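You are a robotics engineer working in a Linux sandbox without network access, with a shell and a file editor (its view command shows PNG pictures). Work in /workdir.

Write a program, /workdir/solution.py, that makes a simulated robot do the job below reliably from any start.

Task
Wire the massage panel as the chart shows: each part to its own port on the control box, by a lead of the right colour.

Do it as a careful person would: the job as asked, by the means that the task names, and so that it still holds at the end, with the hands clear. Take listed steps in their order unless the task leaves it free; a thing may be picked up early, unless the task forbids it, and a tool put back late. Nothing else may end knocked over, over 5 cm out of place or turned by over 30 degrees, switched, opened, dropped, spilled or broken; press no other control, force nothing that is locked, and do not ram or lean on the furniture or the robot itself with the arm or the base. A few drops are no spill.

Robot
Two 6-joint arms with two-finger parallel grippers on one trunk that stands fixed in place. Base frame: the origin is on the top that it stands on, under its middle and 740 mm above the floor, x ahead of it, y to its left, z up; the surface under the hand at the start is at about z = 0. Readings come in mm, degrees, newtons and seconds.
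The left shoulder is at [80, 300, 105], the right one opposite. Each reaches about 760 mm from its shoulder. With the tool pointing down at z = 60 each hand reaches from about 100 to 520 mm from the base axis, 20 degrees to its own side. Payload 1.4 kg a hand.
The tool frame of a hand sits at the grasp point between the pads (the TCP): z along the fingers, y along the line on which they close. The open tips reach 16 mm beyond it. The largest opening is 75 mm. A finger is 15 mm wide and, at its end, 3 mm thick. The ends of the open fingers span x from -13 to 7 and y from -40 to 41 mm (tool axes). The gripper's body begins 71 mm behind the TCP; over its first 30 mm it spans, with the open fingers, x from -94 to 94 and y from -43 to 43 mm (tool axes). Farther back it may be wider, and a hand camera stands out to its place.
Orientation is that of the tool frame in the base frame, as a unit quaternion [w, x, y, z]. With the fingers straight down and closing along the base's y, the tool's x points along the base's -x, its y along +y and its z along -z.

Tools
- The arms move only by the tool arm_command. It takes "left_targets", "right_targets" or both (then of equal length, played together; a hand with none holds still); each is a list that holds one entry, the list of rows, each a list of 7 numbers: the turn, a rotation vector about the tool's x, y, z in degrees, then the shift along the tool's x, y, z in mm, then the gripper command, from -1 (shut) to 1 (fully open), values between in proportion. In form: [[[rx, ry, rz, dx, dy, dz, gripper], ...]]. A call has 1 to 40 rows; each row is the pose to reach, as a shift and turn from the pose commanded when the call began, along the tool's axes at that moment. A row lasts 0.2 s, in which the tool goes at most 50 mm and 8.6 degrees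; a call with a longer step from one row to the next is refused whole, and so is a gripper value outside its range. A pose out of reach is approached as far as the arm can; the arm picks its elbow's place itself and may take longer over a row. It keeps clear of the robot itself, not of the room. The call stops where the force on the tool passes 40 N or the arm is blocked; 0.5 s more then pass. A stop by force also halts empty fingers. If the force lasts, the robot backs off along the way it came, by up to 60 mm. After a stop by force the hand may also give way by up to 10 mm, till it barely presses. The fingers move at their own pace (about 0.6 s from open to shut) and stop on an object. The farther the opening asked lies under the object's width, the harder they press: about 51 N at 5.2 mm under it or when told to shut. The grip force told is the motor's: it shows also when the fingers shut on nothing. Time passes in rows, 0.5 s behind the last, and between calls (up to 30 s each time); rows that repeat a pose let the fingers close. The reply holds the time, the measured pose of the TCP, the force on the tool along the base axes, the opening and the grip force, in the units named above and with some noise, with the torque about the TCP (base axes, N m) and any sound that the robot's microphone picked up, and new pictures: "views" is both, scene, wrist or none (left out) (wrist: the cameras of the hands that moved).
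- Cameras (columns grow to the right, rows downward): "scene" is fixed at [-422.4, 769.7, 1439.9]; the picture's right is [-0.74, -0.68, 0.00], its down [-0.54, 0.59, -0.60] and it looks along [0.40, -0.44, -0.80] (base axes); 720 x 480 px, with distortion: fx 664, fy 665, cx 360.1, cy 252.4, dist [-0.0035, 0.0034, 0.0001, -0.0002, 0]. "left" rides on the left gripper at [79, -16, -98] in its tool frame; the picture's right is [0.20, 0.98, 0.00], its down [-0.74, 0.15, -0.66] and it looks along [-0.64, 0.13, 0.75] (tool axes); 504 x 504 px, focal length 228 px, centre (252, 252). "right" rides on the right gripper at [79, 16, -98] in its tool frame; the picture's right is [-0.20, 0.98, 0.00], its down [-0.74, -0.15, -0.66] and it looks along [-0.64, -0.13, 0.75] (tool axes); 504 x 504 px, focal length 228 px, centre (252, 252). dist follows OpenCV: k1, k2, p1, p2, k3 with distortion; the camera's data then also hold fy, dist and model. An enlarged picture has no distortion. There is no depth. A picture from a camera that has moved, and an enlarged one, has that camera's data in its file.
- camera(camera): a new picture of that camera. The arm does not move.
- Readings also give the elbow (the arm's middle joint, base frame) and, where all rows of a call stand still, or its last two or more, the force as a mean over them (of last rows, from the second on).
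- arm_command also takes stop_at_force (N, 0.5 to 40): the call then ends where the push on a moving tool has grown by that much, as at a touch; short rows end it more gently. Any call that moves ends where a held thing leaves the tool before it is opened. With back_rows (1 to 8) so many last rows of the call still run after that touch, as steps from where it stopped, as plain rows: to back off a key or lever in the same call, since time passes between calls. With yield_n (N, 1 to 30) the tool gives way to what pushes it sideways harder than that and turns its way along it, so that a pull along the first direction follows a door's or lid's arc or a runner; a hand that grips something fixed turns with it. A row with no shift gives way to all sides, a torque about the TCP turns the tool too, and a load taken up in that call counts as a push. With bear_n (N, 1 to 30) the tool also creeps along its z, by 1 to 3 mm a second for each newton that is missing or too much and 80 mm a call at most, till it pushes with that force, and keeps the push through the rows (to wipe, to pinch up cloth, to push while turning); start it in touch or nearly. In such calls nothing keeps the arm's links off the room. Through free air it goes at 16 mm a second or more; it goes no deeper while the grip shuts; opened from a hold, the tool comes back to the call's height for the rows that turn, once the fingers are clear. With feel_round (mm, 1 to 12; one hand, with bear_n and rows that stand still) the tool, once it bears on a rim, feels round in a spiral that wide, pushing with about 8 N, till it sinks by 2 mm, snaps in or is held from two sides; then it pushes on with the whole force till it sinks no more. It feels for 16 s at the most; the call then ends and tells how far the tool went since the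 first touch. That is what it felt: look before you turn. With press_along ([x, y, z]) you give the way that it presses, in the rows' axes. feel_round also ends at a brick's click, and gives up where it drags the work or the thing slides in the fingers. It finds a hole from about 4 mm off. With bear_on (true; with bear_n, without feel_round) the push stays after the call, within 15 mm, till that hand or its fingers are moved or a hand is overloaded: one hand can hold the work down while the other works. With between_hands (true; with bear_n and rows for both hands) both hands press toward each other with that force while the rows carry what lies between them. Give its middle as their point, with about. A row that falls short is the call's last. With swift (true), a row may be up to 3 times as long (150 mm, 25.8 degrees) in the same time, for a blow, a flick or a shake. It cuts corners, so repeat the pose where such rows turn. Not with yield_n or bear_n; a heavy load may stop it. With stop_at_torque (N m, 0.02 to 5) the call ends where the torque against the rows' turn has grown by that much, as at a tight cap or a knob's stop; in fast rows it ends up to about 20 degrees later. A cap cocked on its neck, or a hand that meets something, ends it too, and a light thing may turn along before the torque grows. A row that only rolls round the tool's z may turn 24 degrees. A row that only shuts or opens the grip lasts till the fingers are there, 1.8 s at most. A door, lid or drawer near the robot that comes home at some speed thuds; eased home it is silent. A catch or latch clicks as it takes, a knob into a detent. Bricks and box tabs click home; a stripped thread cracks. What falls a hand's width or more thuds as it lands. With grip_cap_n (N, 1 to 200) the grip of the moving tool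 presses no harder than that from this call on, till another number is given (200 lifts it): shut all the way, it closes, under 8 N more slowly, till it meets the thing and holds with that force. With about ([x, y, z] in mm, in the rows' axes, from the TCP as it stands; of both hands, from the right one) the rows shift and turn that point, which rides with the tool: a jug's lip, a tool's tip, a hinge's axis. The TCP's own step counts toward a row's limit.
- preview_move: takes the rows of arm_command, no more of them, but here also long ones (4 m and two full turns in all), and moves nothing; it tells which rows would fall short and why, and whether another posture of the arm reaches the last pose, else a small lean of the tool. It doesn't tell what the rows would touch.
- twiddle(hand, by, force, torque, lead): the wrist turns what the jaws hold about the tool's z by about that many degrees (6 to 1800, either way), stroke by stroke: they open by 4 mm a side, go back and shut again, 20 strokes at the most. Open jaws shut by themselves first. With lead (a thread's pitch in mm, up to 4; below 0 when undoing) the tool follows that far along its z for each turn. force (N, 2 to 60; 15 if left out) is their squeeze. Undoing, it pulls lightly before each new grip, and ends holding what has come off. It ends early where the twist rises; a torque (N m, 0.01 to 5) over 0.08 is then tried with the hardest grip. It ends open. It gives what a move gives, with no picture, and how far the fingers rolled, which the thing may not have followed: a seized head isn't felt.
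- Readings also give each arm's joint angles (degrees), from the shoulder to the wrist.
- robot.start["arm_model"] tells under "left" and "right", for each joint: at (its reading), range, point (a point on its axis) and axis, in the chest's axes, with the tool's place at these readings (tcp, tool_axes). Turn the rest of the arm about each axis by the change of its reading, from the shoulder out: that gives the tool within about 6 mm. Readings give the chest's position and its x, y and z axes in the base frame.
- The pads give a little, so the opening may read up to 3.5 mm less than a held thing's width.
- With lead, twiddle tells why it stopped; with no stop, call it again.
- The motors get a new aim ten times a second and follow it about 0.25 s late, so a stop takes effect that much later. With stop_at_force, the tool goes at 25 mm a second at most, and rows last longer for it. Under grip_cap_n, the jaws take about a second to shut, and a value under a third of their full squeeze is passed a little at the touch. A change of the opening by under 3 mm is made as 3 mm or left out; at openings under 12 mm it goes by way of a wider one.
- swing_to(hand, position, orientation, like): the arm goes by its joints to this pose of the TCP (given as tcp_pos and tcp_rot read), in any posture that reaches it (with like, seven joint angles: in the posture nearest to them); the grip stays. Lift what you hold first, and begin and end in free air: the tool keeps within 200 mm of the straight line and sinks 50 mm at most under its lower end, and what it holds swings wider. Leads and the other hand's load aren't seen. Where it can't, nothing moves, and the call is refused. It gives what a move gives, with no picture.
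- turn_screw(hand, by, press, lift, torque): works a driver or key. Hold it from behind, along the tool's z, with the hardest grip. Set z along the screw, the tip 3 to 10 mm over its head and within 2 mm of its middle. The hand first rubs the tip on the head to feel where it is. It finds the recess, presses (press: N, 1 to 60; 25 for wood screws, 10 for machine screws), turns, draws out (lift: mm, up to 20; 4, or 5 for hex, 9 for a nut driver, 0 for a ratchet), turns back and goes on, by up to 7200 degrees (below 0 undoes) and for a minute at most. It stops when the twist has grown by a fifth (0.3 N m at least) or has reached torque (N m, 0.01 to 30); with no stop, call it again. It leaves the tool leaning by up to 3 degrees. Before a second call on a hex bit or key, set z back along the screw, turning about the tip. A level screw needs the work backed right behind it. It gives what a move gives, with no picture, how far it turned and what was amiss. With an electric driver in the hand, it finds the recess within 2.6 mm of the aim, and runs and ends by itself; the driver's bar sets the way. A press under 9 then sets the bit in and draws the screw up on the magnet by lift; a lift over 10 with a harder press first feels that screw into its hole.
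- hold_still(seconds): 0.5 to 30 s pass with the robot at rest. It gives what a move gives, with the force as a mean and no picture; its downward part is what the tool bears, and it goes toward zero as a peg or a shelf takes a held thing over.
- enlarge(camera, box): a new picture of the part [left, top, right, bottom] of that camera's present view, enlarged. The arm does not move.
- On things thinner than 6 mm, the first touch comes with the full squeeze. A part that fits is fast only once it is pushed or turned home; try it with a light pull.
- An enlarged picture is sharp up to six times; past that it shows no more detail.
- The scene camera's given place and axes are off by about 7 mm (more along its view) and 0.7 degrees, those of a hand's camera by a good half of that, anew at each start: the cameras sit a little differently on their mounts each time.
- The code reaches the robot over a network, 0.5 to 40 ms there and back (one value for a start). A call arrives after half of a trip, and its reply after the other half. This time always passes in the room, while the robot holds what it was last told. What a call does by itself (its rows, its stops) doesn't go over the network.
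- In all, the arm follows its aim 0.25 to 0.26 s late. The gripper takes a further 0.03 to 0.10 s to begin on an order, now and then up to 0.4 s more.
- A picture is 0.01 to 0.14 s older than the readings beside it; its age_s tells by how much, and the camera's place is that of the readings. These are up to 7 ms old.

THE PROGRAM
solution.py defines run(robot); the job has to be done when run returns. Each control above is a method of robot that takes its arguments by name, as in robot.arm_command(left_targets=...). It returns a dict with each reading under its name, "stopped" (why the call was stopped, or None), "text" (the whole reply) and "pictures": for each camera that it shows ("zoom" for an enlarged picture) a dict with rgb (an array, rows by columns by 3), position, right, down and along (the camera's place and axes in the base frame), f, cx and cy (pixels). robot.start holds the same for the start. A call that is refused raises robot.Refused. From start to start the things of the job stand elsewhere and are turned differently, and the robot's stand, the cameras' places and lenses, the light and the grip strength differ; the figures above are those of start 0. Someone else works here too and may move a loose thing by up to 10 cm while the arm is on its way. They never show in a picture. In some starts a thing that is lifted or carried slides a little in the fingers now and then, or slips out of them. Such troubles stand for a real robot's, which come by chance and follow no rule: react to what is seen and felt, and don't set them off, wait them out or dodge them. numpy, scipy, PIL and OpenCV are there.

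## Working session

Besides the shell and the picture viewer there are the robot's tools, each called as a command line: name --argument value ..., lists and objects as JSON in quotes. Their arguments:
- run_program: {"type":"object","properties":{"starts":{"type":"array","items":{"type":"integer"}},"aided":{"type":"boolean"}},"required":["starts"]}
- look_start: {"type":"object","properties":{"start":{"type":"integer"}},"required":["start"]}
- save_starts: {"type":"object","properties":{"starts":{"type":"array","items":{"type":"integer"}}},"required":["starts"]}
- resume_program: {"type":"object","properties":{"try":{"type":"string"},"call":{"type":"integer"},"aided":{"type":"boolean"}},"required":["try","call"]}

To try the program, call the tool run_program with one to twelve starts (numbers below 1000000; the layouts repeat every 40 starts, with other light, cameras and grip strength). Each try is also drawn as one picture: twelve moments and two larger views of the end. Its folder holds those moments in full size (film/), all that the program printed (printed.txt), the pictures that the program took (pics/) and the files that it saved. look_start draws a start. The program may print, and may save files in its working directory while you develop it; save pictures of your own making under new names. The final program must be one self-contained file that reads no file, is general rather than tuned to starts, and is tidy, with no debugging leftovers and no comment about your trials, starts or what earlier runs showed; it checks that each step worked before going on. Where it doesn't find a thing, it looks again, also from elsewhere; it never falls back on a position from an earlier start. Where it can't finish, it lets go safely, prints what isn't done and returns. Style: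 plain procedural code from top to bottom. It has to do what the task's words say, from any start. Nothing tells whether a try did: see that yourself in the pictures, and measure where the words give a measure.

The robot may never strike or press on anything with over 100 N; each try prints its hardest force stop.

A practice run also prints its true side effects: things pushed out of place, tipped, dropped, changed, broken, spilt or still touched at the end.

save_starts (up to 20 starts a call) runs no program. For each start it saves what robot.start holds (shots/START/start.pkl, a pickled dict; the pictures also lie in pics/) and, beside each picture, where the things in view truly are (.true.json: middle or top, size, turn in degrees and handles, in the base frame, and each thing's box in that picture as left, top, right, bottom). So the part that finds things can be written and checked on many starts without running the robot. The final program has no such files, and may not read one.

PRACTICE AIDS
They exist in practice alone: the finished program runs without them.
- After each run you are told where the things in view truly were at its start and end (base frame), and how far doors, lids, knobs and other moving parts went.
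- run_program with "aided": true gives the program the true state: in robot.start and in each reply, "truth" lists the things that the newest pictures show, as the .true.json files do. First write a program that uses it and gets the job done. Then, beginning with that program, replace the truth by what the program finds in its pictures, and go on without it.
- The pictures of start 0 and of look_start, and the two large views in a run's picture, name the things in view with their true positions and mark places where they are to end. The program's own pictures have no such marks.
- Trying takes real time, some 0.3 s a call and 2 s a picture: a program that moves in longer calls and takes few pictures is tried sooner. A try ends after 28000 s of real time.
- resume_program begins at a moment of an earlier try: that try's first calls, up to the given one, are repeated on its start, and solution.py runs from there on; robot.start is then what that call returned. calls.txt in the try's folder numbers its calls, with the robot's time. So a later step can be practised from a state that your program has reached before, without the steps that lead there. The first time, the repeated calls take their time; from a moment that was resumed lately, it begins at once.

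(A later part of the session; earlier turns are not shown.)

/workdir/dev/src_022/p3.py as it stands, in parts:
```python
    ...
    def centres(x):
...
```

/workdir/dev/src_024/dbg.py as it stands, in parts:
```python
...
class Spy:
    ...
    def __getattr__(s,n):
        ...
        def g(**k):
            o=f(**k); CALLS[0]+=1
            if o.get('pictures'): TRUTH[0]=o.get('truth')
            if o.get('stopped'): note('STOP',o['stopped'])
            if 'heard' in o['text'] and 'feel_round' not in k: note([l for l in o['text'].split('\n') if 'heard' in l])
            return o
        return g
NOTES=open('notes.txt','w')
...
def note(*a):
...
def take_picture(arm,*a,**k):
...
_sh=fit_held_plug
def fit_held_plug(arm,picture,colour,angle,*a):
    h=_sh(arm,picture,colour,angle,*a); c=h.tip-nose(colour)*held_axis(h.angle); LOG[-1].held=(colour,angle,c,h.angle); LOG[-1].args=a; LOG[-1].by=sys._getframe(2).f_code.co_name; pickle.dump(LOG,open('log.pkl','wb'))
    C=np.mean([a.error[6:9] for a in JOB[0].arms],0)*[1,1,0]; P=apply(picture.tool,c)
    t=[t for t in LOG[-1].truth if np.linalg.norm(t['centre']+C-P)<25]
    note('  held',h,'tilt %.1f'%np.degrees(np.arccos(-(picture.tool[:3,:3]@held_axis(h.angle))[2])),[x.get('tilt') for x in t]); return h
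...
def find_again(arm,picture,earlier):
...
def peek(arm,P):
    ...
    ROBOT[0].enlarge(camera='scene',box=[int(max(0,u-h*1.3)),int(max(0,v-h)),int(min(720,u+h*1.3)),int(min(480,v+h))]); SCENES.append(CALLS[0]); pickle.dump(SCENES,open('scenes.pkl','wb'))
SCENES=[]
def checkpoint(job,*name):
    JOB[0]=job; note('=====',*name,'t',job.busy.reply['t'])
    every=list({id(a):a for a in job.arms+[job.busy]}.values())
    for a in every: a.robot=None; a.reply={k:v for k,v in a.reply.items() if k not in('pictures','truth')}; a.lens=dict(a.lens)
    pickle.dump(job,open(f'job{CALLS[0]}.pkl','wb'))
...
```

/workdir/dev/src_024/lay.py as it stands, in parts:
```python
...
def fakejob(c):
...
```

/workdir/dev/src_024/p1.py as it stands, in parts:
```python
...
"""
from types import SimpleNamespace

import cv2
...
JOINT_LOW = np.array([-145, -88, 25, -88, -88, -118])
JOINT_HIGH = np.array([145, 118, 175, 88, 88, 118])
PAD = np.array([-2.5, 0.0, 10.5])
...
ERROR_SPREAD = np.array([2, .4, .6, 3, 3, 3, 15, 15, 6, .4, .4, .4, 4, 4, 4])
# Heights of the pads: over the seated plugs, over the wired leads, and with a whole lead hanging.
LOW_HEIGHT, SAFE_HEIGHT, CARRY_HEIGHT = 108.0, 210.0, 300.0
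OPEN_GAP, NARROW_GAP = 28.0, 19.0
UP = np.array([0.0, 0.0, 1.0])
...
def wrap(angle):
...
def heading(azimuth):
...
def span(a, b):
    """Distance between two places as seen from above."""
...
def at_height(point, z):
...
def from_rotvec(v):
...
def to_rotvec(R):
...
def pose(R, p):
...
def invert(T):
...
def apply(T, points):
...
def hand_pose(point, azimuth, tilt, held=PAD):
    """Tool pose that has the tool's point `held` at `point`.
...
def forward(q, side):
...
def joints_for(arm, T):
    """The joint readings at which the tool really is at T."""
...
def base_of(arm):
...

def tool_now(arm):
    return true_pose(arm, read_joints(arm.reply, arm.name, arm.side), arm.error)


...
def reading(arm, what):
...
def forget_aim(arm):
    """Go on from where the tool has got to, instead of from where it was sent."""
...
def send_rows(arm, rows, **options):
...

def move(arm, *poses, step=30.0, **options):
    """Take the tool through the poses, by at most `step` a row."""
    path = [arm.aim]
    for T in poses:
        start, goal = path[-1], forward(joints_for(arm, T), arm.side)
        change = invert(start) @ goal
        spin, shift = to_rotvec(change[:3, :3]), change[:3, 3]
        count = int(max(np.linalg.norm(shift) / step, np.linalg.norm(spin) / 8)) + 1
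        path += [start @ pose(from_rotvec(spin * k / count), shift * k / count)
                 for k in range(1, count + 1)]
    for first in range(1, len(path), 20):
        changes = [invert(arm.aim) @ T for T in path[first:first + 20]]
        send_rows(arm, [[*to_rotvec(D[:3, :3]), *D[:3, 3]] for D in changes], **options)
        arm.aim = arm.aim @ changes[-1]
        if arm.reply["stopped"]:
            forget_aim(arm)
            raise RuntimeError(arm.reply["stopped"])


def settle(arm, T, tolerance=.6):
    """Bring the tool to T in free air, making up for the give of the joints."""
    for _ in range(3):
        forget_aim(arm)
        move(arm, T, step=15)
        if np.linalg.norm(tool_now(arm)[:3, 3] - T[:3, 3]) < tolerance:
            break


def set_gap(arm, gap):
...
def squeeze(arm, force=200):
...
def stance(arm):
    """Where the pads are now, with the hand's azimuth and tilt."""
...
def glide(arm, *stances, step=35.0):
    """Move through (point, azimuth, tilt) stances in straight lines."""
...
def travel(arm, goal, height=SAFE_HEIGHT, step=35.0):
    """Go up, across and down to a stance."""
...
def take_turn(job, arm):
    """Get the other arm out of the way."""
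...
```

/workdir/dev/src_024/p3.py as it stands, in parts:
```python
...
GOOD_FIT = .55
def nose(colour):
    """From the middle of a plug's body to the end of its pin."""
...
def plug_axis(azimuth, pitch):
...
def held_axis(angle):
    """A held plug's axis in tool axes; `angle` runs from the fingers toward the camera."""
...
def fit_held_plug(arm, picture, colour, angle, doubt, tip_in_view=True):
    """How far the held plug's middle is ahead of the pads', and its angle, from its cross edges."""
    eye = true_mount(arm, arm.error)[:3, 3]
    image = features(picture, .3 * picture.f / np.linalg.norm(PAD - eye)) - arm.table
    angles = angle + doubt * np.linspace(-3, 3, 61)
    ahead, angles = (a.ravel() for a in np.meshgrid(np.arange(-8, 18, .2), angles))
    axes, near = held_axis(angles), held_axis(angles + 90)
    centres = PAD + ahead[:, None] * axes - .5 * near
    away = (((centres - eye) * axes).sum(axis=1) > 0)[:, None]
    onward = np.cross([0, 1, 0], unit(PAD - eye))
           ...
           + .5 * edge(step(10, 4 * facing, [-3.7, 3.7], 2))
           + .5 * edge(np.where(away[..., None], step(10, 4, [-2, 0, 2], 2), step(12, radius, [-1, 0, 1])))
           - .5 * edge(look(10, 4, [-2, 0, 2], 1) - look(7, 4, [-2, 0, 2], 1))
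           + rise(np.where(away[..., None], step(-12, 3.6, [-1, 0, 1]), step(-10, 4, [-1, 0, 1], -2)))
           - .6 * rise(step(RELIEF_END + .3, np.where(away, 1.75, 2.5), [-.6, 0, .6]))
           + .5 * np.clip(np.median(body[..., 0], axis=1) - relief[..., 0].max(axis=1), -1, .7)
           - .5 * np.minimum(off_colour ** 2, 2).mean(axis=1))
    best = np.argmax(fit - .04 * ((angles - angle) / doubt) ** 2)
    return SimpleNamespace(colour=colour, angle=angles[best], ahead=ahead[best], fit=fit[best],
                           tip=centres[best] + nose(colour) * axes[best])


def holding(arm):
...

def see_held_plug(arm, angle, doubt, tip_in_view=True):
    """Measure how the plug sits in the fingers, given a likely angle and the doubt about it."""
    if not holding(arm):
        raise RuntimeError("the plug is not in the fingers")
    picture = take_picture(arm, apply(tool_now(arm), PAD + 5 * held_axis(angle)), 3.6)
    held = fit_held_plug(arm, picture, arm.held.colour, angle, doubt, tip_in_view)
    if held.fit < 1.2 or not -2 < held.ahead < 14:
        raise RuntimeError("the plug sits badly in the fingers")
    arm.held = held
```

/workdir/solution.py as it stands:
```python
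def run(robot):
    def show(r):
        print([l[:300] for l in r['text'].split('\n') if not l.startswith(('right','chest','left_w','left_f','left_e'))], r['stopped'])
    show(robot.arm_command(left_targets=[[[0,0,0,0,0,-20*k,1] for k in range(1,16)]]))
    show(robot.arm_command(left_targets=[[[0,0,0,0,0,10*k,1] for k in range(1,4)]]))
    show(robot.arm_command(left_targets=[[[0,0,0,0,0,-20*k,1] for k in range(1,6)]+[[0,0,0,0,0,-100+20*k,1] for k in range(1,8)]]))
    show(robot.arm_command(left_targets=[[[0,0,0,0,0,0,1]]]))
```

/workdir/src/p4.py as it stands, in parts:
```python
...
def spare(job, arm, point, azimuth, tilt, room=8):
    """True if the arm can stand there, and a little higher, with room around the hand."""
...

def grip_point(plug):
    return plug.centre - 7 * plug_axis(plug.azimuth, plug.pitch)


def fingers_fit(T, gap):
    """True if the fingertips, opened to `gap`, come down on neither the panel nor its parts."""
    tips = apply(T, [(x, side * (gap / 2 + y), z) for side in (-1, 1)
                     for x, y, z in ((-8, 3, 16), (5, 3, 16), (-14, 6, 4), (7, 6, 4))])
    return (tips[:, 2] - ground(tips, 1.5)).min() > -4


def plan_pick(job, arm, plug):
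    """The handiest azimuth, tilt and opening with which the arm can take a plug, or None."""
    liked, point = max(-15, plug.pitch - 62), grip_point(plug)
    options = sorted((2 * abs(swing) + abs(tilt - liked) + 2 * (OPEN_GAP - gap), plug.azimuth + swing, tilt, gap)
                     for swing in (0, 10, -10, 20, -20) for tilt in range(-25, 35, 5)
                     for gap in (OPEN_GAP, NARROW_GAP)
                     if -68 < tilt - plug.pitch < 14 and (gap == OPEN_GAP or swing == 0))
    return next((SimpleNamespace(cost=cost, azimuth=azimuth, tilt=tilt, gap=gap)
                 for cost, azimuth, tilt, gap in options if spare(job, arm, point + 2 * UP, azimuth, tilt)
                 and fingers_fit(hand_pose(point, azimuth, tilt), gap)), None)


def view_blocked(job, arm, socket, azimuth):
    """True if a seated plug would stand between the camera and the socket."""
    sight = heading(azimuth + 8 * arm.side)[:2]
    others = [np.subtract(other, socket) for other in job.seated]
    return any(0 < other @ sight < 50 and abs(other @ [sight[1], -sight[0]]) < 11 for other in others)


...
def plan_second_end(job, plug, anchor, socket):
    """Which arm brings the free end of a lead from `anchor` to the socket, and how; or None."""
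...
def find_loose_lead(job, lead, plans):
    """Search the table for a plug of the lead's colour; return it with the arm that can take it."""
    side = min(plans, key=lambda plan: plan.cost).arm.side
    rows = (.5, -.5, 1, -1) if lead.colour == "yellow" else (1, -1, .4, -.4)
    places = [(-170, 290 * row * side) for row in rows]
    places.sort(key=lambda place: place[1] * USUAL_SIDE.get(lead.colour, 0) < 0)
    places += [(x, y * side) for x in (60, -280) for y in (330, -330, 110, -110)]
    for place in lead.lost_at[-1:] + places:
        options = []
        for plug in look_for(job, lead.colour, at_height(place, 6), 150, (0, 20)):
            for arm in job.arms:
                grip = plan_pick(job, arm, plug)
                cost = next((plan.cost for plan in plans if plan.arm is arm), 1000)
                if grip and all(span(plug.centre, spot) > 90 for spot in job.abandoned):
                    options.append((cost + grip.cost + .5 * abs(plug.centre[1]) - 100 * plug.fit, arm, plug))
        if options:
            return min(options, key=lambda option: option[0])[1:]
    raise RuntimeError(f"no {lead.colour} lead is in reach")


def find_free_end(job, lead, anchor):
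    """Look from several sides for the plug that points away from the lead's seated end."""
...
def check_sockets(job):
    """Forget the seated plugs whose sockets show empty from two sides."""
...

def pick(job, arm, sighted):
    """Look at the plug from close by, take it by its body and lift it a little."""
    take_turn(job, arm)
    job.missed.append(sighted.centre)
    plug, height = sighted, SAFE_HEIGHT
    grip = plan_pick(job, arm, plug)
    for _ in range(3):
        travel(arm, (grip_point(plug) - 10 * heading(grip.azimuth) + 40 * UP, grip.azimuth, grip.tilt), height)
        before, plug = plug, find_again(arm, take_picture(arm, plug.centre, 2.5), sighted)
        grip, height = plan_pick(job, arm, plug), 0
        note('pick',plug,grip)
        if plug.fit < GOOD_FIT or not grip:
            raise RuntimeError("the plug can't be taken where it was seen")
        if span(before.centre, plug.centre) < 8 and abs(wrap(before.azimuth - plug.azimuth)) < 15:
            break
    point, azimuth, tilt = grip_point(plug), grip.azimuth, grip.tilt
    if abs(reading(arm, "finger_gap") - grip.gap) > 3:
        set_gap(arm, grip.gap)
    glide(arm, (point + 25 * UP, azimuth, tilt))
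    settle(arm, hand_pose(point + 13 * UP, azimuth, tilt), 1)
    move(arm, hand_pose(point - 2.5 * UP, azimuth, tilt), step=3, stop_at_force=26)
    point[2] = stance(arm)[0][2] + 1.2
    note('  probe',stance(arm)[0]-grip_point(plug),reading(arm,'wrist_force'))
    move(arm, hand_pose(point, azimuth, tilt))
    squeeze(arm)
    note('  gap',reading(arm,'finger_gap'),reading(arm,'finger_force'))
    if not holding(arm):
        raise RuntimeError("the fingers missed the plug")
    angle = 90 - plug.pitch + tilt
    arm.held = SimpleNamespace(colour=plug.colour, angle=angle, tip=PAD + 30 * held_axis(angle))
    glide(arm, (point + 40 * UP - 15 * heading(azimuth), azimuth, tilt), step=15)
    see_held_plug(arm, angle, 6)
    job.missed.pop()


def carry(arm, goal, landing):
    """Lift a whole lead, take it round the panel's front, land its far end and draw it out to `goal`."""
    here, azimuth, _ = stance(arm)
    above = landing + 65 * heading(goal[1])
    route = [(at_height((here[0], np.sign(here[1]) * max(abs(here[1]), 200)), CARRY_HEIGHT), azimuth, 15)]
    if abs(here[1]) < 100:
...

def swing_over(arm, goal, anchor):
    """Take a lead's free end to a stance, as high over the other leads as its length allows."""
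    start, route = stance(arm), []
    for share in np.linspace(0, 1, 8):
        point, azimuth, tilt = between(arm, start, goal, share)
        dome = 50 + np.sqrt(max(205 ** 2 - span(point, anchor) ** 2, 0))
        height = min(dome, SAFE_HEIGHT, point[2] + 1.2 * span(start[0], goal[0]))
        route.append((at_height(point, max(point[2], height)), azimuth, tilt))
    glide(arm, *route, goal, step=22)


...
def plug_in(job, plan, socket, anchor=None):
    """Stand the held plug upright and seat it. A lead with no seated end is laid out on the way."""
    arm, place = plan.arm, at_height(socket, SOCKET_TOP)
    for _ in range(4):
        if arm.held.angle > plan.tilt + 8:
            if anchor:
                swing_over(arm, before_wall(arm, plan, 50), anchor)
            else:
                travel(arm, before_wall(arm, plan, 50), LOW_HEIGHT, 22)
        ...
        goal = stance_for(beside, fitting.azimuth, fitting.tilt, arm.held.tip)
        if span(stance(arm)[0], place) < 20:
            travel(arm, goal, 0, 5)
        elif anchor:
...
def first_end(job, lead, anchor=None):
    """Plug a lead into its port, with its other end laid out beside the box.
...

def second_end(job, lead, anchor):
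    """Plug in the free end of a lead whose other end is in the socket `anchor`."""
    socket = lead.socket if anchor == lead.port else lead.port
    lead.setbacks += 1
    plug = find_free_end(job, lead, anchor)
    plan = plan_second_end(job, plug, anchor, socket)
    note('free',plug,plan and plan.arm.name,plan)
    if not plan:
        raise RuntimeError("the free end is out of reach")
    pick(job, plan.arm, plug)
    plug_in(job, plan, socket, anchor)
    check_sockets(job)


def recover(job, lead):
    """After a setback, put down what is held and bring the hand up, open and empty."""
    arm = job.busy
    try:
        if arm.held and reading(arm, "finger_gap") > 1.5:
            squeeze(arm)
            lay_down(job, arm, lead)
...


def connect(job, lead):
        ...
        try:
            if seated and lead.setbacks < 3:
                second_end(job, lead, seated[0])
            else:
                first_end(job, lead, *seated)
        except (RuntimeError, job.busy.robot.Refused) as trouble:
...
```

```bash
cd /workdir/src; python3 - <<'E'
import re
def sub(f,a,b):
    s=open(f).read(); assert s.count(a)==1,(f,a,s.count(a)); open(f,'w').write(s.replace(a,b))
sub('p1.py','from types import SimpleNamespace\n','import re\nfrom types import SimpleNamespace\n')
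s=open('p1.py').read(); i=s.index('def move('); j=s.index('def settle(')
s=s[:i]+'''def move(arm, *poses, step=30.0, **options):
    """Take the tool through the poses, by at most `step` a row, or as near to each as it gets."""
    start, path = arm.aim, []
    for index, T in enumerate(poses):
        goal = forward(joints_for(arm, T).clip(JOINT_LOW, JOINT_HIGH), arm.side)
        change = invert(start) @ goal
        spin, shift = to_rotvec(change[:3, :3]), change[:3, 3]
        count = int(max(np.linalg.norm(shift) / step, np.linalg.norm(spin) / 8)) + 1
        path += [(index, start @ pose(from_rotvec(spin * k / count), shift * k / count))
                 for k in range(1, count + 1)]
        start = goal
    for first in range(0, len(path), 20):
        changes = [invert(arm.aim) @ T for _, T in path[first:first + 20]]
        send_rows(arm, [[*to_rotvec(D[:3, :3]), *D[:3, 3]] for D in changes], **options)
        arm.aim = arm.aim @ changes[-1]
        if arm.reply["stopped"]:
            forget_aim(arm)
            raise RuntimeError(arm.reply["stopped"])
        short_row = re.search(r"out of reach\\D*(\\d+)", arm.reply["text"])
        if short_row:
            forget_aim(arm)
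            missed = path[first + int(short_row[1]) - 1][0]
            return move(arm, *poses[missed + 1:], step=step, **options)


'''+s[j:]
open('p1.py','w').write(s)
sub('p1.py','''def tool_now(arm):''','''def faces_panel(arm):
    """True if the arm stands right in front of the panel, with no room to pass between them."""
    return abs(base_of(arm)[1]) < 200


def tool_now(arm):''')
sub('p1.py','''# Heights of the pads: over the seated plugs, over the wired leads, and with a whole lead hanging.
LOW_HEIGHT, SAFE_HEIGHT, CARRY_HEIGHT = 108.0, 210.0, 300.0''','''# Heights of the pads: over the seated plugs, over the wired leads, with a whole lead hanging,
# and with that lead over the wired ones.
LOW_HEIGHT, SAFE_HEIGHT, CARRY_HEIGHT, CROSSING_HEIGHT = 108.0, 210.0, 300.0, 400.0''')
# held plug
s=open('p3.py').read(); i=s.index('def see_held_plug(')
s=s[:i]+'''def see_held_plug(arm, angle, doubt, tip_in_view=True):
    """Measure how the plug sits in the fingers, given a likely angle and the doubt about it.

    Returns False, and keeps the likely angle, where something hides the plug.
    """
    if not holding(arm):
        raise RuntimeError("the plug is not in the fingers")
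    picture = take_picture(arm, apply(tool_now(arm), PAD + 5 * held_axis(angle)), 3.6)
    held = fit_held_plug(arm, picture, arm.held.colour, angle, doubt, tip_in_view)
    if held.fit < 1.3:
        arm.held = held_plug(arm.held.colour, angle, arm.held.ahead)
        return False
    if not -3 < held.ahead < 14:
        raise RuntimeError("the plug sits badly in the fingers")
    arm.held = held
    return True
'''
open('p3.py','w').write(s)
sub('p3.py','''def fit_held_plug(''','''def held_plug(colour, angle, ahead, fit=0.0):
    """A plug in the fingers whose middle is `ahead` of the pads', with its tip in tool axes."""
    tip = PAD + (ahead + nose(colour)) * held_axis(angle) - .5 * held_axis(angle + 90)
    return SimpleNamespace(colour=colour, angle=angle, ahead=ahead, fit=fit, tip=tip)


def fit_held_plug(''')
sub('p3.py','''    return SimpleNamespace(colour=colour, angle=angles[best], ahead=ahead[best], fit=fit[best],
                           tip=centres[best] + nose(colour) * axes[best])''','''    return held_plug(colour, angles[best], ahead[best], fit[best])''')
sub('p3.py','"""How far the held plug\'s middle is ahead of the pads\', and its angle, from its cross edges."""','"""How the plug sits in the fingers, from the edges that run across it."""')
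# pick
s=open('p4.py').read(); i=s.index('def grip_point('); j=s.index('def fingers_fit(')
s=s[:i]+s[j:]
i=s.index('def plan_pick('); j=s.index('def view_blocked(')
s=s[:i]+'''def plan_pick(job, arm, plug):
    """The handiest grip by which the arm can take a plug, best well behind its middle; or None."""
    liked, axis = max(-15, plug.pitch - 62), plug_axis(plug.azimuth, plug.pitch)
    options = sorted((2 * abs(swing) + abs(tilt - liked) + 2 * (OPEN_GAP - gap) + 12 * (7 - back),
                      plug.azimuth + swing, tilt, gap, back)
                     for swing, gap in [(swing, OPEN_GAP) for swing in (0, 10, -10, 20, -20)] + [(0, NARROW_GAP)]
                     for tilt in range(-25, 35, 5) for back in (7, 5, 3, 1) if -68 < tilt - plug.pitch < 14)
    for cost, azimuth, tilt, gap, back in options:
        point = plug.centre - back * axis
        if fingers_fit(hand_pose(point, azimuth, tilt), gap) and spare(job, arm, point + 2 * UP, azimuth, tilt):
            return SimpleNamespace(cost=cost, point=point, azimuth=azimuth, tilt=tilt, gap=gap, back=back)
    return None


'''+s[j:]
i=s.index('def pick('); j=s.index('def swing_over(')
s=s[:i]+'''def pick(job, arm, sighted):
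    """Look at the plug from close by, take it by its body and lift it a little."""
    take_turn(job, arm)
    job.missed.append(sighted.centre)
    plug, height = sighted, SAFE_HEIGHT
    grip = plan_pick(job, arm, plug)
    for _ in range(3):
        travel(arm, (grip.point - 10 * heading(grip.azimuth) + 40 * UP, grip.azimuth, grip.tilt), height)
        before, plug = plug, find_again(arm, take_picture(arm, plug.centre, 2.5), sighted)
        grip, height = plan_pick(job, arm, plug), 0
        note('pick',plug,grip)
        if plug.fit < GOOD_FIT or not grip:
            raise RuntimeError("the plug can't be taken where it was seen")
        if span(before.centre, plug.centre) < 8 and abs(wrap(before.azimuth - plug.azimuth)) < 15:
            break
    point, azimuth, tilt = grip.point, grip.azimuth, grip.tilt
    if abs(reading(arm, "finger_gap") - grip.gap) > 3:
        set_gap(arm, grip.gap)
    glide(arm, (point + 25 * UP, azimuth, tilt))
    settle(arm, hand_pose(point + 13 * UP, azimuth, tilt), 1)
    move(arm, hand_pose(point - 2.5 * UP, azimuth, tilt), step=3, stop_at_force=26)
    point = at_height(point, stance(arm)[0][2] + 1.2)
    note('  probe',stance(arm)[0]-grip.point,reading(arm,'wrist_force'))
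    move(arm, hand_pose(point, azimuth, tilt))
    squeeze(arm)
    note('  gap',reading(arm,'finger_gap'),reading(arm,'finger_force'))
    if reading(arm, "finger_gap") > 13.5:
        # Gripped corner to corner: come again with the hand rolled, so that the plug turns flat.
        set_gap(arm, 24)
        R = from_rotvec(18 * plug_axis(azimuth, plug.pitch)) @ hand_pose(point, azimuth, tilt)[:3, :3]
        move(arm, pose(R, point + 2 * UP - R @ PAD), step=3)
        squeeze(arm)
        note('  rolled gap',reading(arm,'finger_gap'),reading(arm,'finger_force'))
    if not holding(arm):
        raise RuntimeError("the fingers missed the plug")
    arm.held = held_plug(plug.colour, 90 - plug.pitch + tilt, grip.back)
    glide(arm, (point + 40 * UP - 15 * heading(azimuth), azimuth, tilt), step=15)
    if not see_held_plug(arm, arm.held.angle, 6):
        raise RuntimeError("the plug is not to be seen in the fingers")
    job.missed.pop()


def carry(arm, goal, landing):
    """Lift a whole lead, land its far end, and draw it out from there to `goal`.

    The lead goes round the panel's front where there is room, and else high over it.
    """
    here, azimuth, _ = stance(arm)
    above = landing + 65 * heading(goal[1])
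    crossing = here[1] * above[1] < 0
    route = [(at_height((here[0], np.sign(here[1]) * max(abs(here[1]), 200)), CARRY_HEIGHT), azimuth, 15)]
    if abs(here[1]) < 100 or (crossing and faces_panel(arm)):
        route = [(at_height(here, CARRY_HEIGHT), azimuth, 15), (at_height(here, CROSSING_HEIGHT), goal[1], 15),
                 (at_height(landing, CROSSING_HEIGHT), goal[1], 15)]
    elif crossing:
        route += [(at_height((-200, 170 * np.sign(y)), CARRY_HEIGHT), goal[1], 15) for y in (here[1], above[1])]
    glide(arm, (here + 40 * UP, azimuth, 15), *route, (at_height(above, CARRY_HEIGHT), goal[1], 15), step=25)
    peek(arm,above)
    arc = [(at_height(goal[0] + share * (above - goal[0]), height), *goal[1:])
           for share, height in ((.95, 215), (.55, 200), (.25, 160), (.05, 110))]
    glide(arm, *arc, goal, step=16)
    peek(arm,above)


'''+s[j:]
open('p4.py','w').write(s)
sub('p4.py','''    side = min(plans, key=lambda plan: plan.cost).arm.side
''','''    best = min(plans, key=lambda plan: plan.cost)
    side = np.sign(best.spot[1]) if faces_panel(best.arm) else best.arm.side
''')
sub('p4.py','''                return plug
    raise RuntimeError("the free end is not to be seen")
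''','''                return plug
    return None
''')
s=open('p4.py').read(); i=s.index('def second_end('); j=s.index('def recover(')
s=s[:i]+'''def second_end(job, lead, anchor):
    """Plug in the free end of a lead whose other end is in the socket `anchor`.

    Where that end can't be had, or has given trouble three times, the lead is laid out anew.
    """
    socket = lead.socket if anchor == lead.port else lead.port
    lead.setbacks += 1
    plug = lead.setbacks <= 3 and find_free_end(job, lead, anchor)
    plan = plug and plan_second_end(job, plug, anchor, socket)
    note('free',plug,plan and plan.arm.name,plan)
    if FORCE(lead): plan=None
    if plan:
        pick(job, plan.arm, plug)
        plug_in(job, plan, socket, anchor)
        check_sockets(job)
    else:
        first_end(job, lead, anchor)


'''+s[j:]
open('p4.py','w').write(s)
sub('p4.py','''            if seated and lead.setbacks < 3:
                second_end(job, lead, seated[0])
            else:
                first_end(job, lead, *seated)''','''            if seated:
                second_end(job, lead, seated[0])
            else:
                first_end(job, lead)''')
sub('dbg.py',"            if o.get('stopped'): note('STOP',o['stopped'])\n","            if o.get('stopped'): note('STOP',o['stopped'])\n            if 'out of reach' in o['text']: note('  short',[l[55:] for l in o['text'].split('\\n') if 'out of reach' in l],sys._getframe(4).f_code.co_name)\n")
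sub('dbg.py',"SCENES=[]\n","SCENES=[]\nFORCED=[]\ndef FORCE(lead):\n    if lead.name in UNPLUG and lead.name not in FORCED: FORCED.append(lead.name); note('FORCED UNPLUG'); return True\n")
open('mk','a').write('echo "UNPLUG=\'${UNPLUG:-}\'.split()" >> ../solution.py\n')
E
cat > final.py <<'E'
import re
s=''.join(open(f'/workdir/src/p{i}.py').read() for i in (1,2,3,4))
s='\n'.join(l for l in s.split('\n') if not re.match(r'\s*(note\(|peek\(|checkpoint\(|if FORCE\()',l))
s=re.sub(r'\n+# -----','\n\n\n# -----',s).rstrip()+'\n'
open('/workdir/solution.py','w').write(s); compile(s,'solution.py','exec'); print(len(s.split('\n')),'lines; longest',max(map(len,s.split('\n'))))
E
python3 final.py; python3 -m pyflakes ../solution.py 2>&1 | head; python3 - <<'E'
exec(open('/workdir/src/lay.py').read().split("if __name__")[0])
import time
job=fakejob((416,68)); arm=job.arms[1]
for y in range(-205,-170,2):
    t=time.time(); c=np.array([-34.,y,0]); pitch=0 if y<-196 else min(25,(y+196)*2.5) if y<-180 else 0
    c[2]=6+pitch*.3 if y<-180 else 16
    g=plan_pick(job,arm,SimpleNamespace(centre=c,azimuth=280,pitch=pitch)); print(y,pitch,g and (g.cost,g.azimuth,g.tilt,g.gap,g.back),'%.2f'%(time.time()-t))
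for c in ((-34.2,-197,7.2),(-35.1,-195.4,7.3),(-35,-193,7),(-35,-191,7)): print(plan_pick(job,arm,SimpleNamespace(centre=np.array(c),azimuth=280,pitch=5)))
E
```

```text
1346 lines; longest 119
python3.13: No module named pyflakes
-205 0 (20.0, 280, 5, 28.0, 7) 0.00
-203 0 (20.0, 280, 5, 28.0, 7) 0.00
-201 0 (20.0, 280, 5, 28.0, 7) 0.00
-199 0 (40.0, 270, 5, 28.0, 7) 0.01
-197 0 (64.0, 270, 5, 28.0, 5) 0.01
-195 2.5 (59.0, 270, 0, 28.0, 5) 0.01
-193 7.5 (83.0, 270, 0, 28.0, 3) 0.02
-191 12.5 (20.0, 280, 5, 28.0, 7) 0.00
-189 17.5 (25.0, 280, 10, 28.0, 7) 0.00
-187 22.5 (30.0, 280, 15, 28.0, 7) 0.01
-185 25 (35.0, 280, 20, 28.0, 7) 0.01
-183 25 (40.0, 260, -15, 28.0, 7) 0.01
-181 25 (40.0, 260, -15, 28.0, 7) 0.01
-179 0 (40.0, 260, -15, 28.0, 7) 0.01
-177 0 (40.0, 260, -15, 28.0, 7) 0.01
-175 0 (40.0, 260, -15, 28.0, 7) 0.01
-173 0 (40.0, 260, -15, 28.0, 7) 0.01
-171 0 (40.0, 260, -15, 28.0, 7) 0.01
namespace(cost=35.0, point=array([ -35.41, -190.13,    7.81]), azimuth=270, tilt=0, gap=28.0, back=7)
namespace(cost=59.0, point=array([ -35.96, -190.49,    7.74]), azimuth=270, tilt=0, gap=28.0, back=5)
namespace(cost=83.0, point=array([ -35.52, -190.06,    7.26]), azimuth=270, tilt=0, gap=28.0, back=3)
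namespace(cost=107.0, point=array([ -35.17, -190.02,    7.09]), azimuth=270, tilt=0, gap=28.0, back=1)
```

```bash
cd /workdir/src; python3 - <<'E'
def sub(f,a,b):
    s=open(f).read(); assert s.count(a)==1,(f,a,s.count(a)); open(f,'w').write(s.replace(a,b))
sub('p4.py','''    for _ in range(4):
        if arm.held.angle > plan.tilt + 8:''','''    for attempt in range(4):
        if arm.held.angle > plan.tilt + 8:''')
sub('p4.py',"        if span(stance(arm)[0], place) < 20:\n","        if attempt and span(stance(arm)[0], place) < 20:\n")
E
cat mk; LIMIT=6 UNPLUG="HAND M2" ./mk 1; tail -5 ../solution.py
```

```text
#!/bin/bash
# mk [peek 0/1] [run call]
cd /workdir/src; cat p1.py p2.py p3.py p4.py dbg.py > ../solution.py
echo "PEEKING=${1:-0}" >> ../solution.py
if [ -n "$2" ]; then echo "RESUME=('$2',$3)"; else echo "RESUME=None"; fi >> ../solution.py
echo "LIMIT=${LIMIT:-4}" >> ../solution.py
python3 -m py_compile ../solution.py
echo "UNPLUG='${UNPLUG:-}'.split()" >> ../solution.py
    wire(job); print([l.name for l in unwired(job)])
PEEKING=1
RESUME=None
LIMIT=6
UNPLUG='HAND M2'.split()
```

run_program --starts '[2,3,19,0,1,4,5,6]' --aided true

```text
start 2: the program ran to its end; ended at 1014 s after 753 calls; force stops 0; side effects: none; picture: runs/026_start2/film.png
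truly, at the start (base frame, mm): grey lead middle [391.0, 288.0, 3.0]; grey plug middle [248.0, 288.0, 6.0], turned -90.0 degrees; grey plug middle [535.0, 288.0, 6.0], turned -90.0 degrees; grey lead middle [391.0, -152.0, 3.0]; grey plug middle [535.0, -152.0, 6.0], turned -90.0 degrees; grey lead middle [349.0, 375.0, 3.0]; grey plug middle [205.0, 378.0, 6.0], turned -91.0 degrees; grey plug middle [492.0, 373.0, 6.0], turned -91.0 degrees; grey lead middle [349.0, -256.0, 3.0]; grey plug middle [205.0, -258.0, 6.0], turned -89.0 degrees; grey plug middle [493.0, -254.0, 6.0], turned -89.0 degrees; red lead middle [391.0, 326.0, 3.0]; red plug middle [248.0, 326.0, 6.0], turned -90.0 degrees; red plug middle [535.0, 326.0, 6.0], turned -90.0 degrees; blue lead middle [394.0, -196.0, 3.0]; blue plug middle [540.0, -189.0, 6.0], turned -87.0 degrees
truly, at the end (base frame, mm): grey lead middle [391.0, 290.0, 3.0]; grey plug middle [248.0, 288.0, 6.0], turned -90.0 degrees; grey plug middle [535.0, 288.0, 6.0], turned -91.0 degrees; grey lead middle [391.0, -154.0, 3.0]; grey plug middle [535.0, -152.0, 6.0], turned -91.0 degrees; grey lead middle [349.0, 375.0, 3.0]; grey plug middle [205.0, 378.0, 6.0], turned -91.0 degrees; grey plug middle [492.0, 373.0, 6.0], turned -91.0 degrees; grey lead middle [349.0, -256.0, 3.0]; grey plug middle [205.0, -258.0, 6.0], turned -89.0 degrees; grey plug middle [493.0, -254.0, 6.0], turned -89.0 degrees; red lead middle [391.0, 326.0, 3.0]; red plug middle [248.0, 326.0, 6.0], turned -90.0 degrees; red plug middle [535.0, 326.0, 6.0], turned -90.0 degrees; blue lead middle [254.0, 222.0, 16.0]; blue plug middle [329.0, 255.0, 15.0], turned -19.0 degrees
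HAND: the plug did not go in.
HAND: the plug did not go in.
HAND: the plug did not go in.
HAND: the plug did not go in.
HAND: the fingers missed the plug.
HAND: the plug did not go in.
enough

start 3: the program ran to its end; ended at 1375 s after 947 calls; force stops 3, the hardest at 47 N; side effects: none; picture: runs/026_start3/film.png
truly, at the start (base frame, mm): grey lead middle [391.0, 218.0, 3.0]; grey plug middle [535.0, 217.0, 6.0], turned -90.0 degrees; grey lead middle [391.0, -222.0, 3.0]; grey plug middle [248.0, -223.0, 6.0], turned -90.0 degrees; grey plug middle [535.0, -223.0, 6.0], turned -90.0 degrees; grey lead middle [440.0, 324.0, 3.0]; grey plug middle [300.0, 356.0, 6.0], turned -103.0 degrees; grey plug middle [580.0, 291.0, 6.0], turned -103.0 degrees; grey lead middle [373.0, -307.0, 3.0]; grey plug middle [230.0, -301.0, 6.0], turned -92.0 degrees; grey plug middle [517.0, -313.0, 6.0], turned -92.0 degrees; red lead middle [391.0, 256.0, 3.0]; red plug middle [248.0, 256.0, 6.0], turned -90.0 degrees; red plug middle [535.0, 256.0, 6.0], turned -90.0 degrees; blue lead middle [391.0, -260.0, 3.0]; blue plug middle [245.0, -261.0, 6.0], turned -90.0 degrees
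truly, at the end (base frame, mm): grey lead middle [455.0, -70.0, 64.0]; grey plug middle [427.0, 13.0, 47.0], turned -161.0 degrees; grey plug middle [496.0, -148.0, 47.0], turned -80.0 degrees; grey lead middle [407.0, -107.0, 69.0]; grey plug middle [427.0, -50.0, 48.0], turned -150.0 degrees; grey plug middle [337.0, -147.0, 48.0], turned -133.0 degrees; grey lead middle [404.0, 69.0, 74.0]; grey plug middle [428.0, -19.0, 47.0], turned -1.0 degrees; grey plug middle [337.0, 142.0, 47.0], turned 29.0 degrees; red lead middle [473.0, -26.0, 57.0]; red plug middle [392.0, -38.0, 47.0], turned -169.0 degrees; red plug middle [512.0, -3.0, 47.0], turned 158.0 degrees; yellow lead middle [343.0, 1.0, 54.0]; yellow plug middle [315.0, -43.0, 47.0], turned -41.0 degrees; yellow plug middle [391.0, 34.0, 47.0], turned -4.0 degrees; guide bush middle [283.0, -438.0, 18.0], turned -90.0 degrees
M2: the plug is not in the fingers.
M4: the plug did not go in.
M4: the plug can't be taken where it was seen.
All seven parts are wired.

start 19: the program ran to its end; ended at 1479 s after 1210 calls; force stops 1, the hardest at 40 N; side effects: none; picture: runs/026_start19/film.png
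truly, at the start (base frame, mm): grey lead middle [356.0, 606.0, 3.0]; grey plug middle [212.0, 606.0, 6.0], turned -90.0 degrees; grey plug middle [500.0, 606.0, 6.0], turned -90.0 degrees; grey lead middle [364.0, 164.0, 3.0]; grey plug middle [221.0, 159.0, 6.0], turned -88.0 degrees; grey plug middle [508.0, 168.0, 6.0], turned -88.0 degrees; grey lead middle [379.0, 676.0, 3.0]; grey plug middle [236.0, 688.0, 6.0], turned -95.0 degrees; grey plug middle [522.0, 663.0, 6.0], turned -95.0 degrees; grey lead middle [434.0, 70.0, 3.0]; grey plug middle [293.0, 41.0, 6.0], turned -79.0 degrees; grey plug middle [575.0, 98.0, 6.0], turned -79.0 degrees; red lead middle [356.0, 645.0, 3.0]; red plug middle [212.0, 644.0, 6.0], turned -90.0 degrees; red plug middle [500.0, 644.0, 6.0], turned -90.0 degrees; blue lead middle [343.0, 97.0, 3.0]
truly, at the end (base frame, mm): grey lead middle [440.0, 477.0, 63.0]; grey plug middle [392.0, 434.0, 47.0], turned -1.0 degrees; grey plug middle [461.0, 532.0, 48.0], turned 37.0 degrees; grey lead middle [433.0, 322.0, 66.0]; grey plug middle [392.0, 402.0, 47.0], turned -159.0 degrees; grey plug middle [461.0, 242.0, 47.0], turned -168.0 degrees; grey lead middle [358.0, 460.0, 71.0]; grey plug middle [393.0, 371.0, 50.0], turned 0.0 degrees; grey plug middle [301.0, 531.0, 47.0], turned 30.0 degrees; grey lead middle [434.0, 69.0, 3.0]; grey plug middle [293.0, 41.0, 6.0], turned -79.0 degrees; grey plug middle [575.0, 97.0, 6.0], turned -77.0 degrees; red lead middle [420.0, 339.0, 96.0]; red plug middle [356.0, 350.0, 48.0], turned -169.0 degrees; red plug middle [476.0, 386.0, 47.0], turned -2.0 degrees; blue lead middle [326.0, 436.0, 66.0]
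M4: no grey lead is in reach.
M4: no grey lead is in reach.
M4: no grey lead is in reach.
M4: no grey lead is in reach.
M4: no grey lead is in reach.
M4: no grey lead is in reach.
enough

start 0: the program ran to its end; ended at 952 s after 704 calls; force stops 2, the hardest at 53 N; side effects: none; picture: runs/026_start0/film.png
truly, at the start (base frame, mm): grey lead middle [356.0, 253.0, 3.0]; grey plug middle [500.0, 253.0, 6.0], turned -90.0 degrees; grey lead middle [356.0, -187.0, 3.0]; grey plug middle [212.0, -187.0, 6.0], turned -90.0 degrees; grey plug middle [500.0, -187.0, 6.0], turned -90.0 degrees; grey lead middle [319.0, 356.0, 3.0]; grey plug middle [177.0, 330.0, 6.0], turned -80.0 degrees; grey plug middle [460.0, 381.0, 6.0], turned -80.0 degrees; grey lead middle [302.0, -302.0, 3.0]; grey plug middle [159.0, -296.0, 6.0], turned -92.0 degrees; grey plug middle [446.0, -308.0, 6.0], turned -92.0 degrees; red lead middle [356.0, 291.0, 3.0]; red plug middle [212.0, 291.0, 6.0], turned -90.0 degrees; red plug middle [500.0, 291.0, 6.0], turned -90.0 degrees; blue lead middle [382.0, -230.0, 3.0]; blue plug middle [236.0, -226.0, 6.0], turned -92.0 degrees
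truly, at the end (base frame, mm): grey lead middle [339.0, 206.0, 3.0]; grey plug middle [480.0, 227.0, 6.0], turned -71.0 degrees; grey lead middle [356.0, -187.0, 3.0]; grey plug middle [212.0, -187.0, 6.0], turned -90.0 degrees; grey plug middle [500.0, -187.0, 6.0], turned -91.0 degrees; grey lead middle [319.0, 356.0, 3.0]; grey plug middle [177.0, 330.0, 6.0], turned -80.0 degrees; grey plug middle [460.0, 381.0, 6.0], turned -80.0 degrees; grey lead middle [302.0, -302.0, 3.0]; grey plug middle [159.0, -296.0, 6.0], turned -92.0 degrees; grey plug middle [446.0, -308.0, 6.0], turned -92.0 degrees; red lead middle [356.0, 291.0, 3.0]; red plug middle [212.0, 291.0, 6.0], turned -90.0 degrees; red plug middle [500.0, 291.0, 6.0], turned -90.0 degrees; blue lead middle [214.0, -120.0, 15.0]; blue plug middle [138.0, -80.0, 23.0], turned -102.0 degrees
HAND: the plug did not go in.
HAND: no blue lead is in reach.
HAND: no blue lead is in reach.
HAND: no blue lead is in reach.
HAND: no blue lead is in reach.
HAND: stopped in row 2 (left hand): the force on the tool passed its limit at 53 N (the readings are from after the stop); the commanded pose is now the measured one.
enough

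start 1: the program ran to its end; ended at 1137 s after 762 calls; force stops 4, the hardest at 47 N; side effects: none; picture: runs/026_start1/film.png
truly, at the start (base frame, mm): grey lead middle [356.0, 253.0, 3.0]; grey plug middle [212.0, 253.0, 6.0], turned -90.0 degrees; grey plug middle [500.0, 253.0, 6.0], turned -90.0 degrees; grey lead middle [356.0, -187.0, 3.0]; grey plug middle [500.0, -187.0, 6.0], turned -90.0 degrees; grey lead middle [439.0, 346.0, 3.0]; grey plug middle [295.0, 341.0, 6.0], turned -88.0 degrees; grey plug middle [582.0, 351.0, 6.0], turned -88.0 degrees; grey lead middle [358.0, -305.0, 3.0]; grey plug middle [223.0, -255.0, 6.0], turned -110.0 degrees; grey plug middle [493.0, -354.0, 6.0], turned -110.0 degrees; red lead middle [338.0, 290.0, 3.0]; red plug middle [194.0, 292.0, 6.0], turned -91.0 degrees; red plug middle [482.0, 288.0, 6.0], turned -91.0 degrees; blue lead middle [356.0, -225.0, 3.0]; yellow lead middle [193.0, -17.0, 3.0]
truly, at the end (base frame, mm): grey lead middle [360.0, 106.0, 70.0]; grey plug middle [331.0, 51.0, 48.0], turned -30.0 degrees; grey plug middle [429.0, 119.0, 47.0], turned -36.0 degrees; grey lead middle [227.0, -96.0, 21.0]; grey plug middle [157.0, -50.0, 23.0], turned -116.0 degrees; grey plug middle [314.0, -205.0, 8.0], turned -144.0 degrees; grey lead middle [160.0, -91.0, 20.0]; grey plug middle [126.0, -42.0, 8.0], turned 110.0 degrees; grey plug middle [255.0, -152.0, 19.0], turned -96.0 degrees; grey lead middle [358.0, -305.0, 3.0]; grey plug middle [223.0, -255.0, 6.0], turned -110.0 degrees; grey plug middle [493.0, -354.0, 6.0], turned -110.0 degrees; red lead middle [338.0, 290.0, 3.0]; red plug middle [194.0, 292.0, 6.0], turned -91.0 degrees; red plug middle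 [482.0, 288.0, 6.0], turned -91.0 degrees; blue lead middle [281.0, 67.0, 65.0]
M1: the fingers missed the plug.
M2: the plug did not go in.
M3: the fingers missed the seated plug.
M3: the plug sits badly in the fingers.
M3: the plug can't be taken where it was seen.
M3: stopped in row 1 (right hand): the force on the tool passed its limit at 47 N (the readings are from after the stop); the commanded pose is now the measured one.
enough

start 4: the program ran to its end; ended at 1548 s after 1110 calls; force stops 2, the hardest at 51 N; side effects: none; picture: runs/026_start4/film.png
truly, at the start (base frame, mm): grey lead middle [356.0, 253.0, 3.0]; grey plug middle [212.0, 253.0, 6.0], turned -90.0 degrees; grey plug middle [500.0, 253.0, 6.0], turned -90.0 degrees; grey lead middle [356.0, -187.0, 3.0]; grey plug middle [500.0, -187.0, 6.0], turned -90.0 degrees; grey lead middle [436.0, 352.0, 3.0]; grey plug middle [292.0, 356.0, 6.0], turned -89.0 degrees; grey plug middle [579.0, 352.0, 6.0], turned -85.0 degrees; grey lead middle [337.0, -269.0, 3.0]; grey plug middle [193.0, -271.0, 6.0], turned -89.0 degrees; grey plug middle [481.0, -267.0, 6.0], turned -89.0 degrees; red lead middle [323.0, 325.0, 3.0]; red plug middle [183.0, 292.0, 6.0], turned -76.0 degrees; red plug middle [462.0, 361.0, 6.0], turned -73.0 degrees; blue lead middle [367.0, -228.0, 3.0]; blue plug middle [221.0, -234.0, 6.0], turned -88.0 degrees
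truly, at the end (base frame, mm): grey lead middle [413.0, 178.0, 95.0]; grey plug middle [385.0, 131.0, 48.0], turned 67.0 degrees; grey plug middle [454.0, 227.0, 48.0], turned -18.0 degrees; grey lead middle [434.0, 30.0, 67.0]; grey plug middle [384.0, 99.0, 47.0], turned -89.0 degrees; grey plug middle [453.0, -62.0, 47.0], turned -158.0 degrees; grey lead middle [337.0, 156.0, 67.0]; grey plug middle [384.0, 67.0, 47.0], turned -39.0 degrees; grey plug middle [294.0, 228.0, 48.0], turned 30.0 degrees; grey lead middle [274.0, -50.0, 20.0]; grey plug middle [153.0, -54.0, 12.0], turned -93.0 degrees; grey plug middle [375.0, -124.0, 8.0], turned -154.0 degrees; red lead middle [204.0, 219.0, 6.0]; red plug middle [125.0, 137.0, 8.0], turned -81.0 degrees; red plug middle [322.0, 280.0, 7.0], turned -83.0 degrees; blue lead middle [320.0, 124.0, 67.0]
M1: the plug did not go in.
M1: stopped in row 6 (left hand): the held thing left the tool; the commanded pose is now the measured one.
M1: stopped in row 1 (left hand): the held thing left the tool; the commanded pose is now the measured one.
M3: the plug did not go in.
HEAT: the plug did not go in.
HEAT: the plug did not go in.
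enough

start 5: the program ran to its end; ended at 1295 s after 916 calls; force stops 0; side effects: none; picture: runs/026_start5/film.png
truly, at the start (base frame, mm): grey lead middle [356.0, 253.0, 3.0]; grey plug middle [212.0, 253.0, 6.0], turned -90.0 degrees; grey plug middle [500.0, 253.0, 6.0], turned -90.0 degrees; grey lead middle [356.0, -187.0, 3.0]; grey plug middle [212.0, -187.0, 6.0], turned -90.0 degrees; grey plug middle [500.0, -187.0, 6.0], turned -90.0 degrees; grey lead middle [356.0, 336.0, 4.0]; grey plug middle [214.0, 352.0, 6.0], turned -98.0 degrees; grey plug middle [500.0, 329.0, 6.0], turned -88.0 degrees; grey lead middle [310.0, -285.0, 3.0]; grey plug middle [166.0, -294.0, 6.0], turned -86.0 degrees; grey plug middle [453.0, -276.0, 6.0], turned -85.0 degrees; red lead middle [323.0, 323.0, 3.0]; red plug middle [189.0, 271.0, 6.0], turned -73.0 degrees; red plug middle [457.0, 370.0, 6.0], turned -79.0 degrees; blue lead middle [406.0, -254.0, 3.0]
truly, at the end (base frame, mm): grey lead middle [409.0, 73.0, 53.0]; grey plug middle [383.0, 20.0, 48.0], turned -6.0 degrees; grey plug middle [455.0, 114.0, 47.0], turned -18.0 degrees; grey lead middle [266.0, -47.0, 46.0]; grey plug middle [178.0, -56.0, 13.0], turned -3.0 degrees; grey plug middle [338.0, -127.0, 23.0], turned -162.0 degrees; grey lead middle [400.0, -104.0, 67.0]; grey plug middle [382.0, -13.0, 47.0], turned 176.0 degrees; grey plug middle [446.0, -175.0, 48.0], turned -70.0 degrees; grey lead middle [310.0, -285.0, 3.0]; grey plug middle [166.0, -294.0, 6.0], turned -86.0 degrees; grey plug middle [453.0, -276.0, 6.0], turned -85.0 degrees; red lead middle [323.0, 323.0, 3.0]; red plug middle [189.0, 271.0, 6.0], turned -73.0 degrees; red plug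 middle [458.0, 370.0, 6.0], turned -79.0 degrees; blue lead middle [327.0, 21.0, 64.0]
M2: the plug sits badly in the fingers.
M3: the plug did not go in.
M3: the plug sits badly in the fingers.
M3: the plug can't be taken where it was seen.
M3: the fingers missed the plug.
M3: the fingers missed the plug.
enough

start 6: the program ran to its end; ended at 1178 s after 862 calls; force stops 1, the hardest at 40 N; side effects: none; picture: runs/026_start6/film.png
truly, at the start (base frame, mm): grey lead middle [391.0, 288.0, 3.0]; grey plug middle [248.0, 288.0, 6.0], turned -90.0 degrees; grey plug middle [535.0, 288.0, 6.0], turned -90.0 degrees; grey lead middle [391.0, -152.0, 3.0]; grey plug middle [248.0, -152.0, 6.0], turned -90.0 degrees; grey plug middle [535.0, -152.0, 6.0], turned -90.0 degrees; grey lead middle [341.0, 365.0, 3.0]; grey plug middle [197.0, 363.0, 6.0], turned -89.0 degrees; grey plug middle [485.0, 367.0, 6.0], turned -89.0 degrees; grey lead middle [382.0, -259.0, 3.0]; grey plug middle [238.0, -250.0, 6.0], turned -94.0 degrees; grey plug middle [525.0, -269.0, 6.0], turned -94.0 degrees; red lead middle [391.0, 326.0, 3.0]; red plug middle [248.0, 326.0, 6.0], turned -90.0 degrees; red plug middle [535.0, 326.0, 6.0], turned -90.0 degrees; blue lead middle [391.0, -190.0, 3.0]
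truly, at the end (base frame, mm): grey lead middle [470.0, 158.0, 63.0]; grey plug middle [419.0, 119.0, 47.0], turned -12.0 degrees; grey plug middle [487.0, 216.0, 47.0], turned -4.0 degrees; grey lead middle [257.0, 236.0, 6.0]; grey plug middle [144.0, 188.0, 10.0], turned -100.0 degrees; grey plug middle [385.0, 292.0, 8.0], turned -74.0 degrees; grey lead middle [309.0, 208.0, 31.0]; grey plug middle [184.0, 167.0, 14.0], turned -73.0 degrees; grey plug middle [418.0, 286.0, 9.0], turned -36.0 degrees; grey lead middle [382.0, -259.0, 3.0]; grey plug middle [238.0, -250.0, 6.0], turned -94.0 degrees; grey plug middle [525.0, -269.0, 6.0], turned -94.0 degrees; red lead middle [391.0, 312.0, 3.0]; red plug middle [249.0, 326.0, 6.0], turned -96.0 degrees; red plug middle [533.0, 324.0, 6.0], turned -72.0 degrees; blue lead middle [350.0, 112.0, 67.0]
M1: the plug did not go in.
M1: the plug did not go in.
M2: the plug sits badly in the fingers.
M2: the plug can't be taken where it was seen.
M2: the plug can't be taken where it was seen.
M2: the plug did not go in.
enough
```

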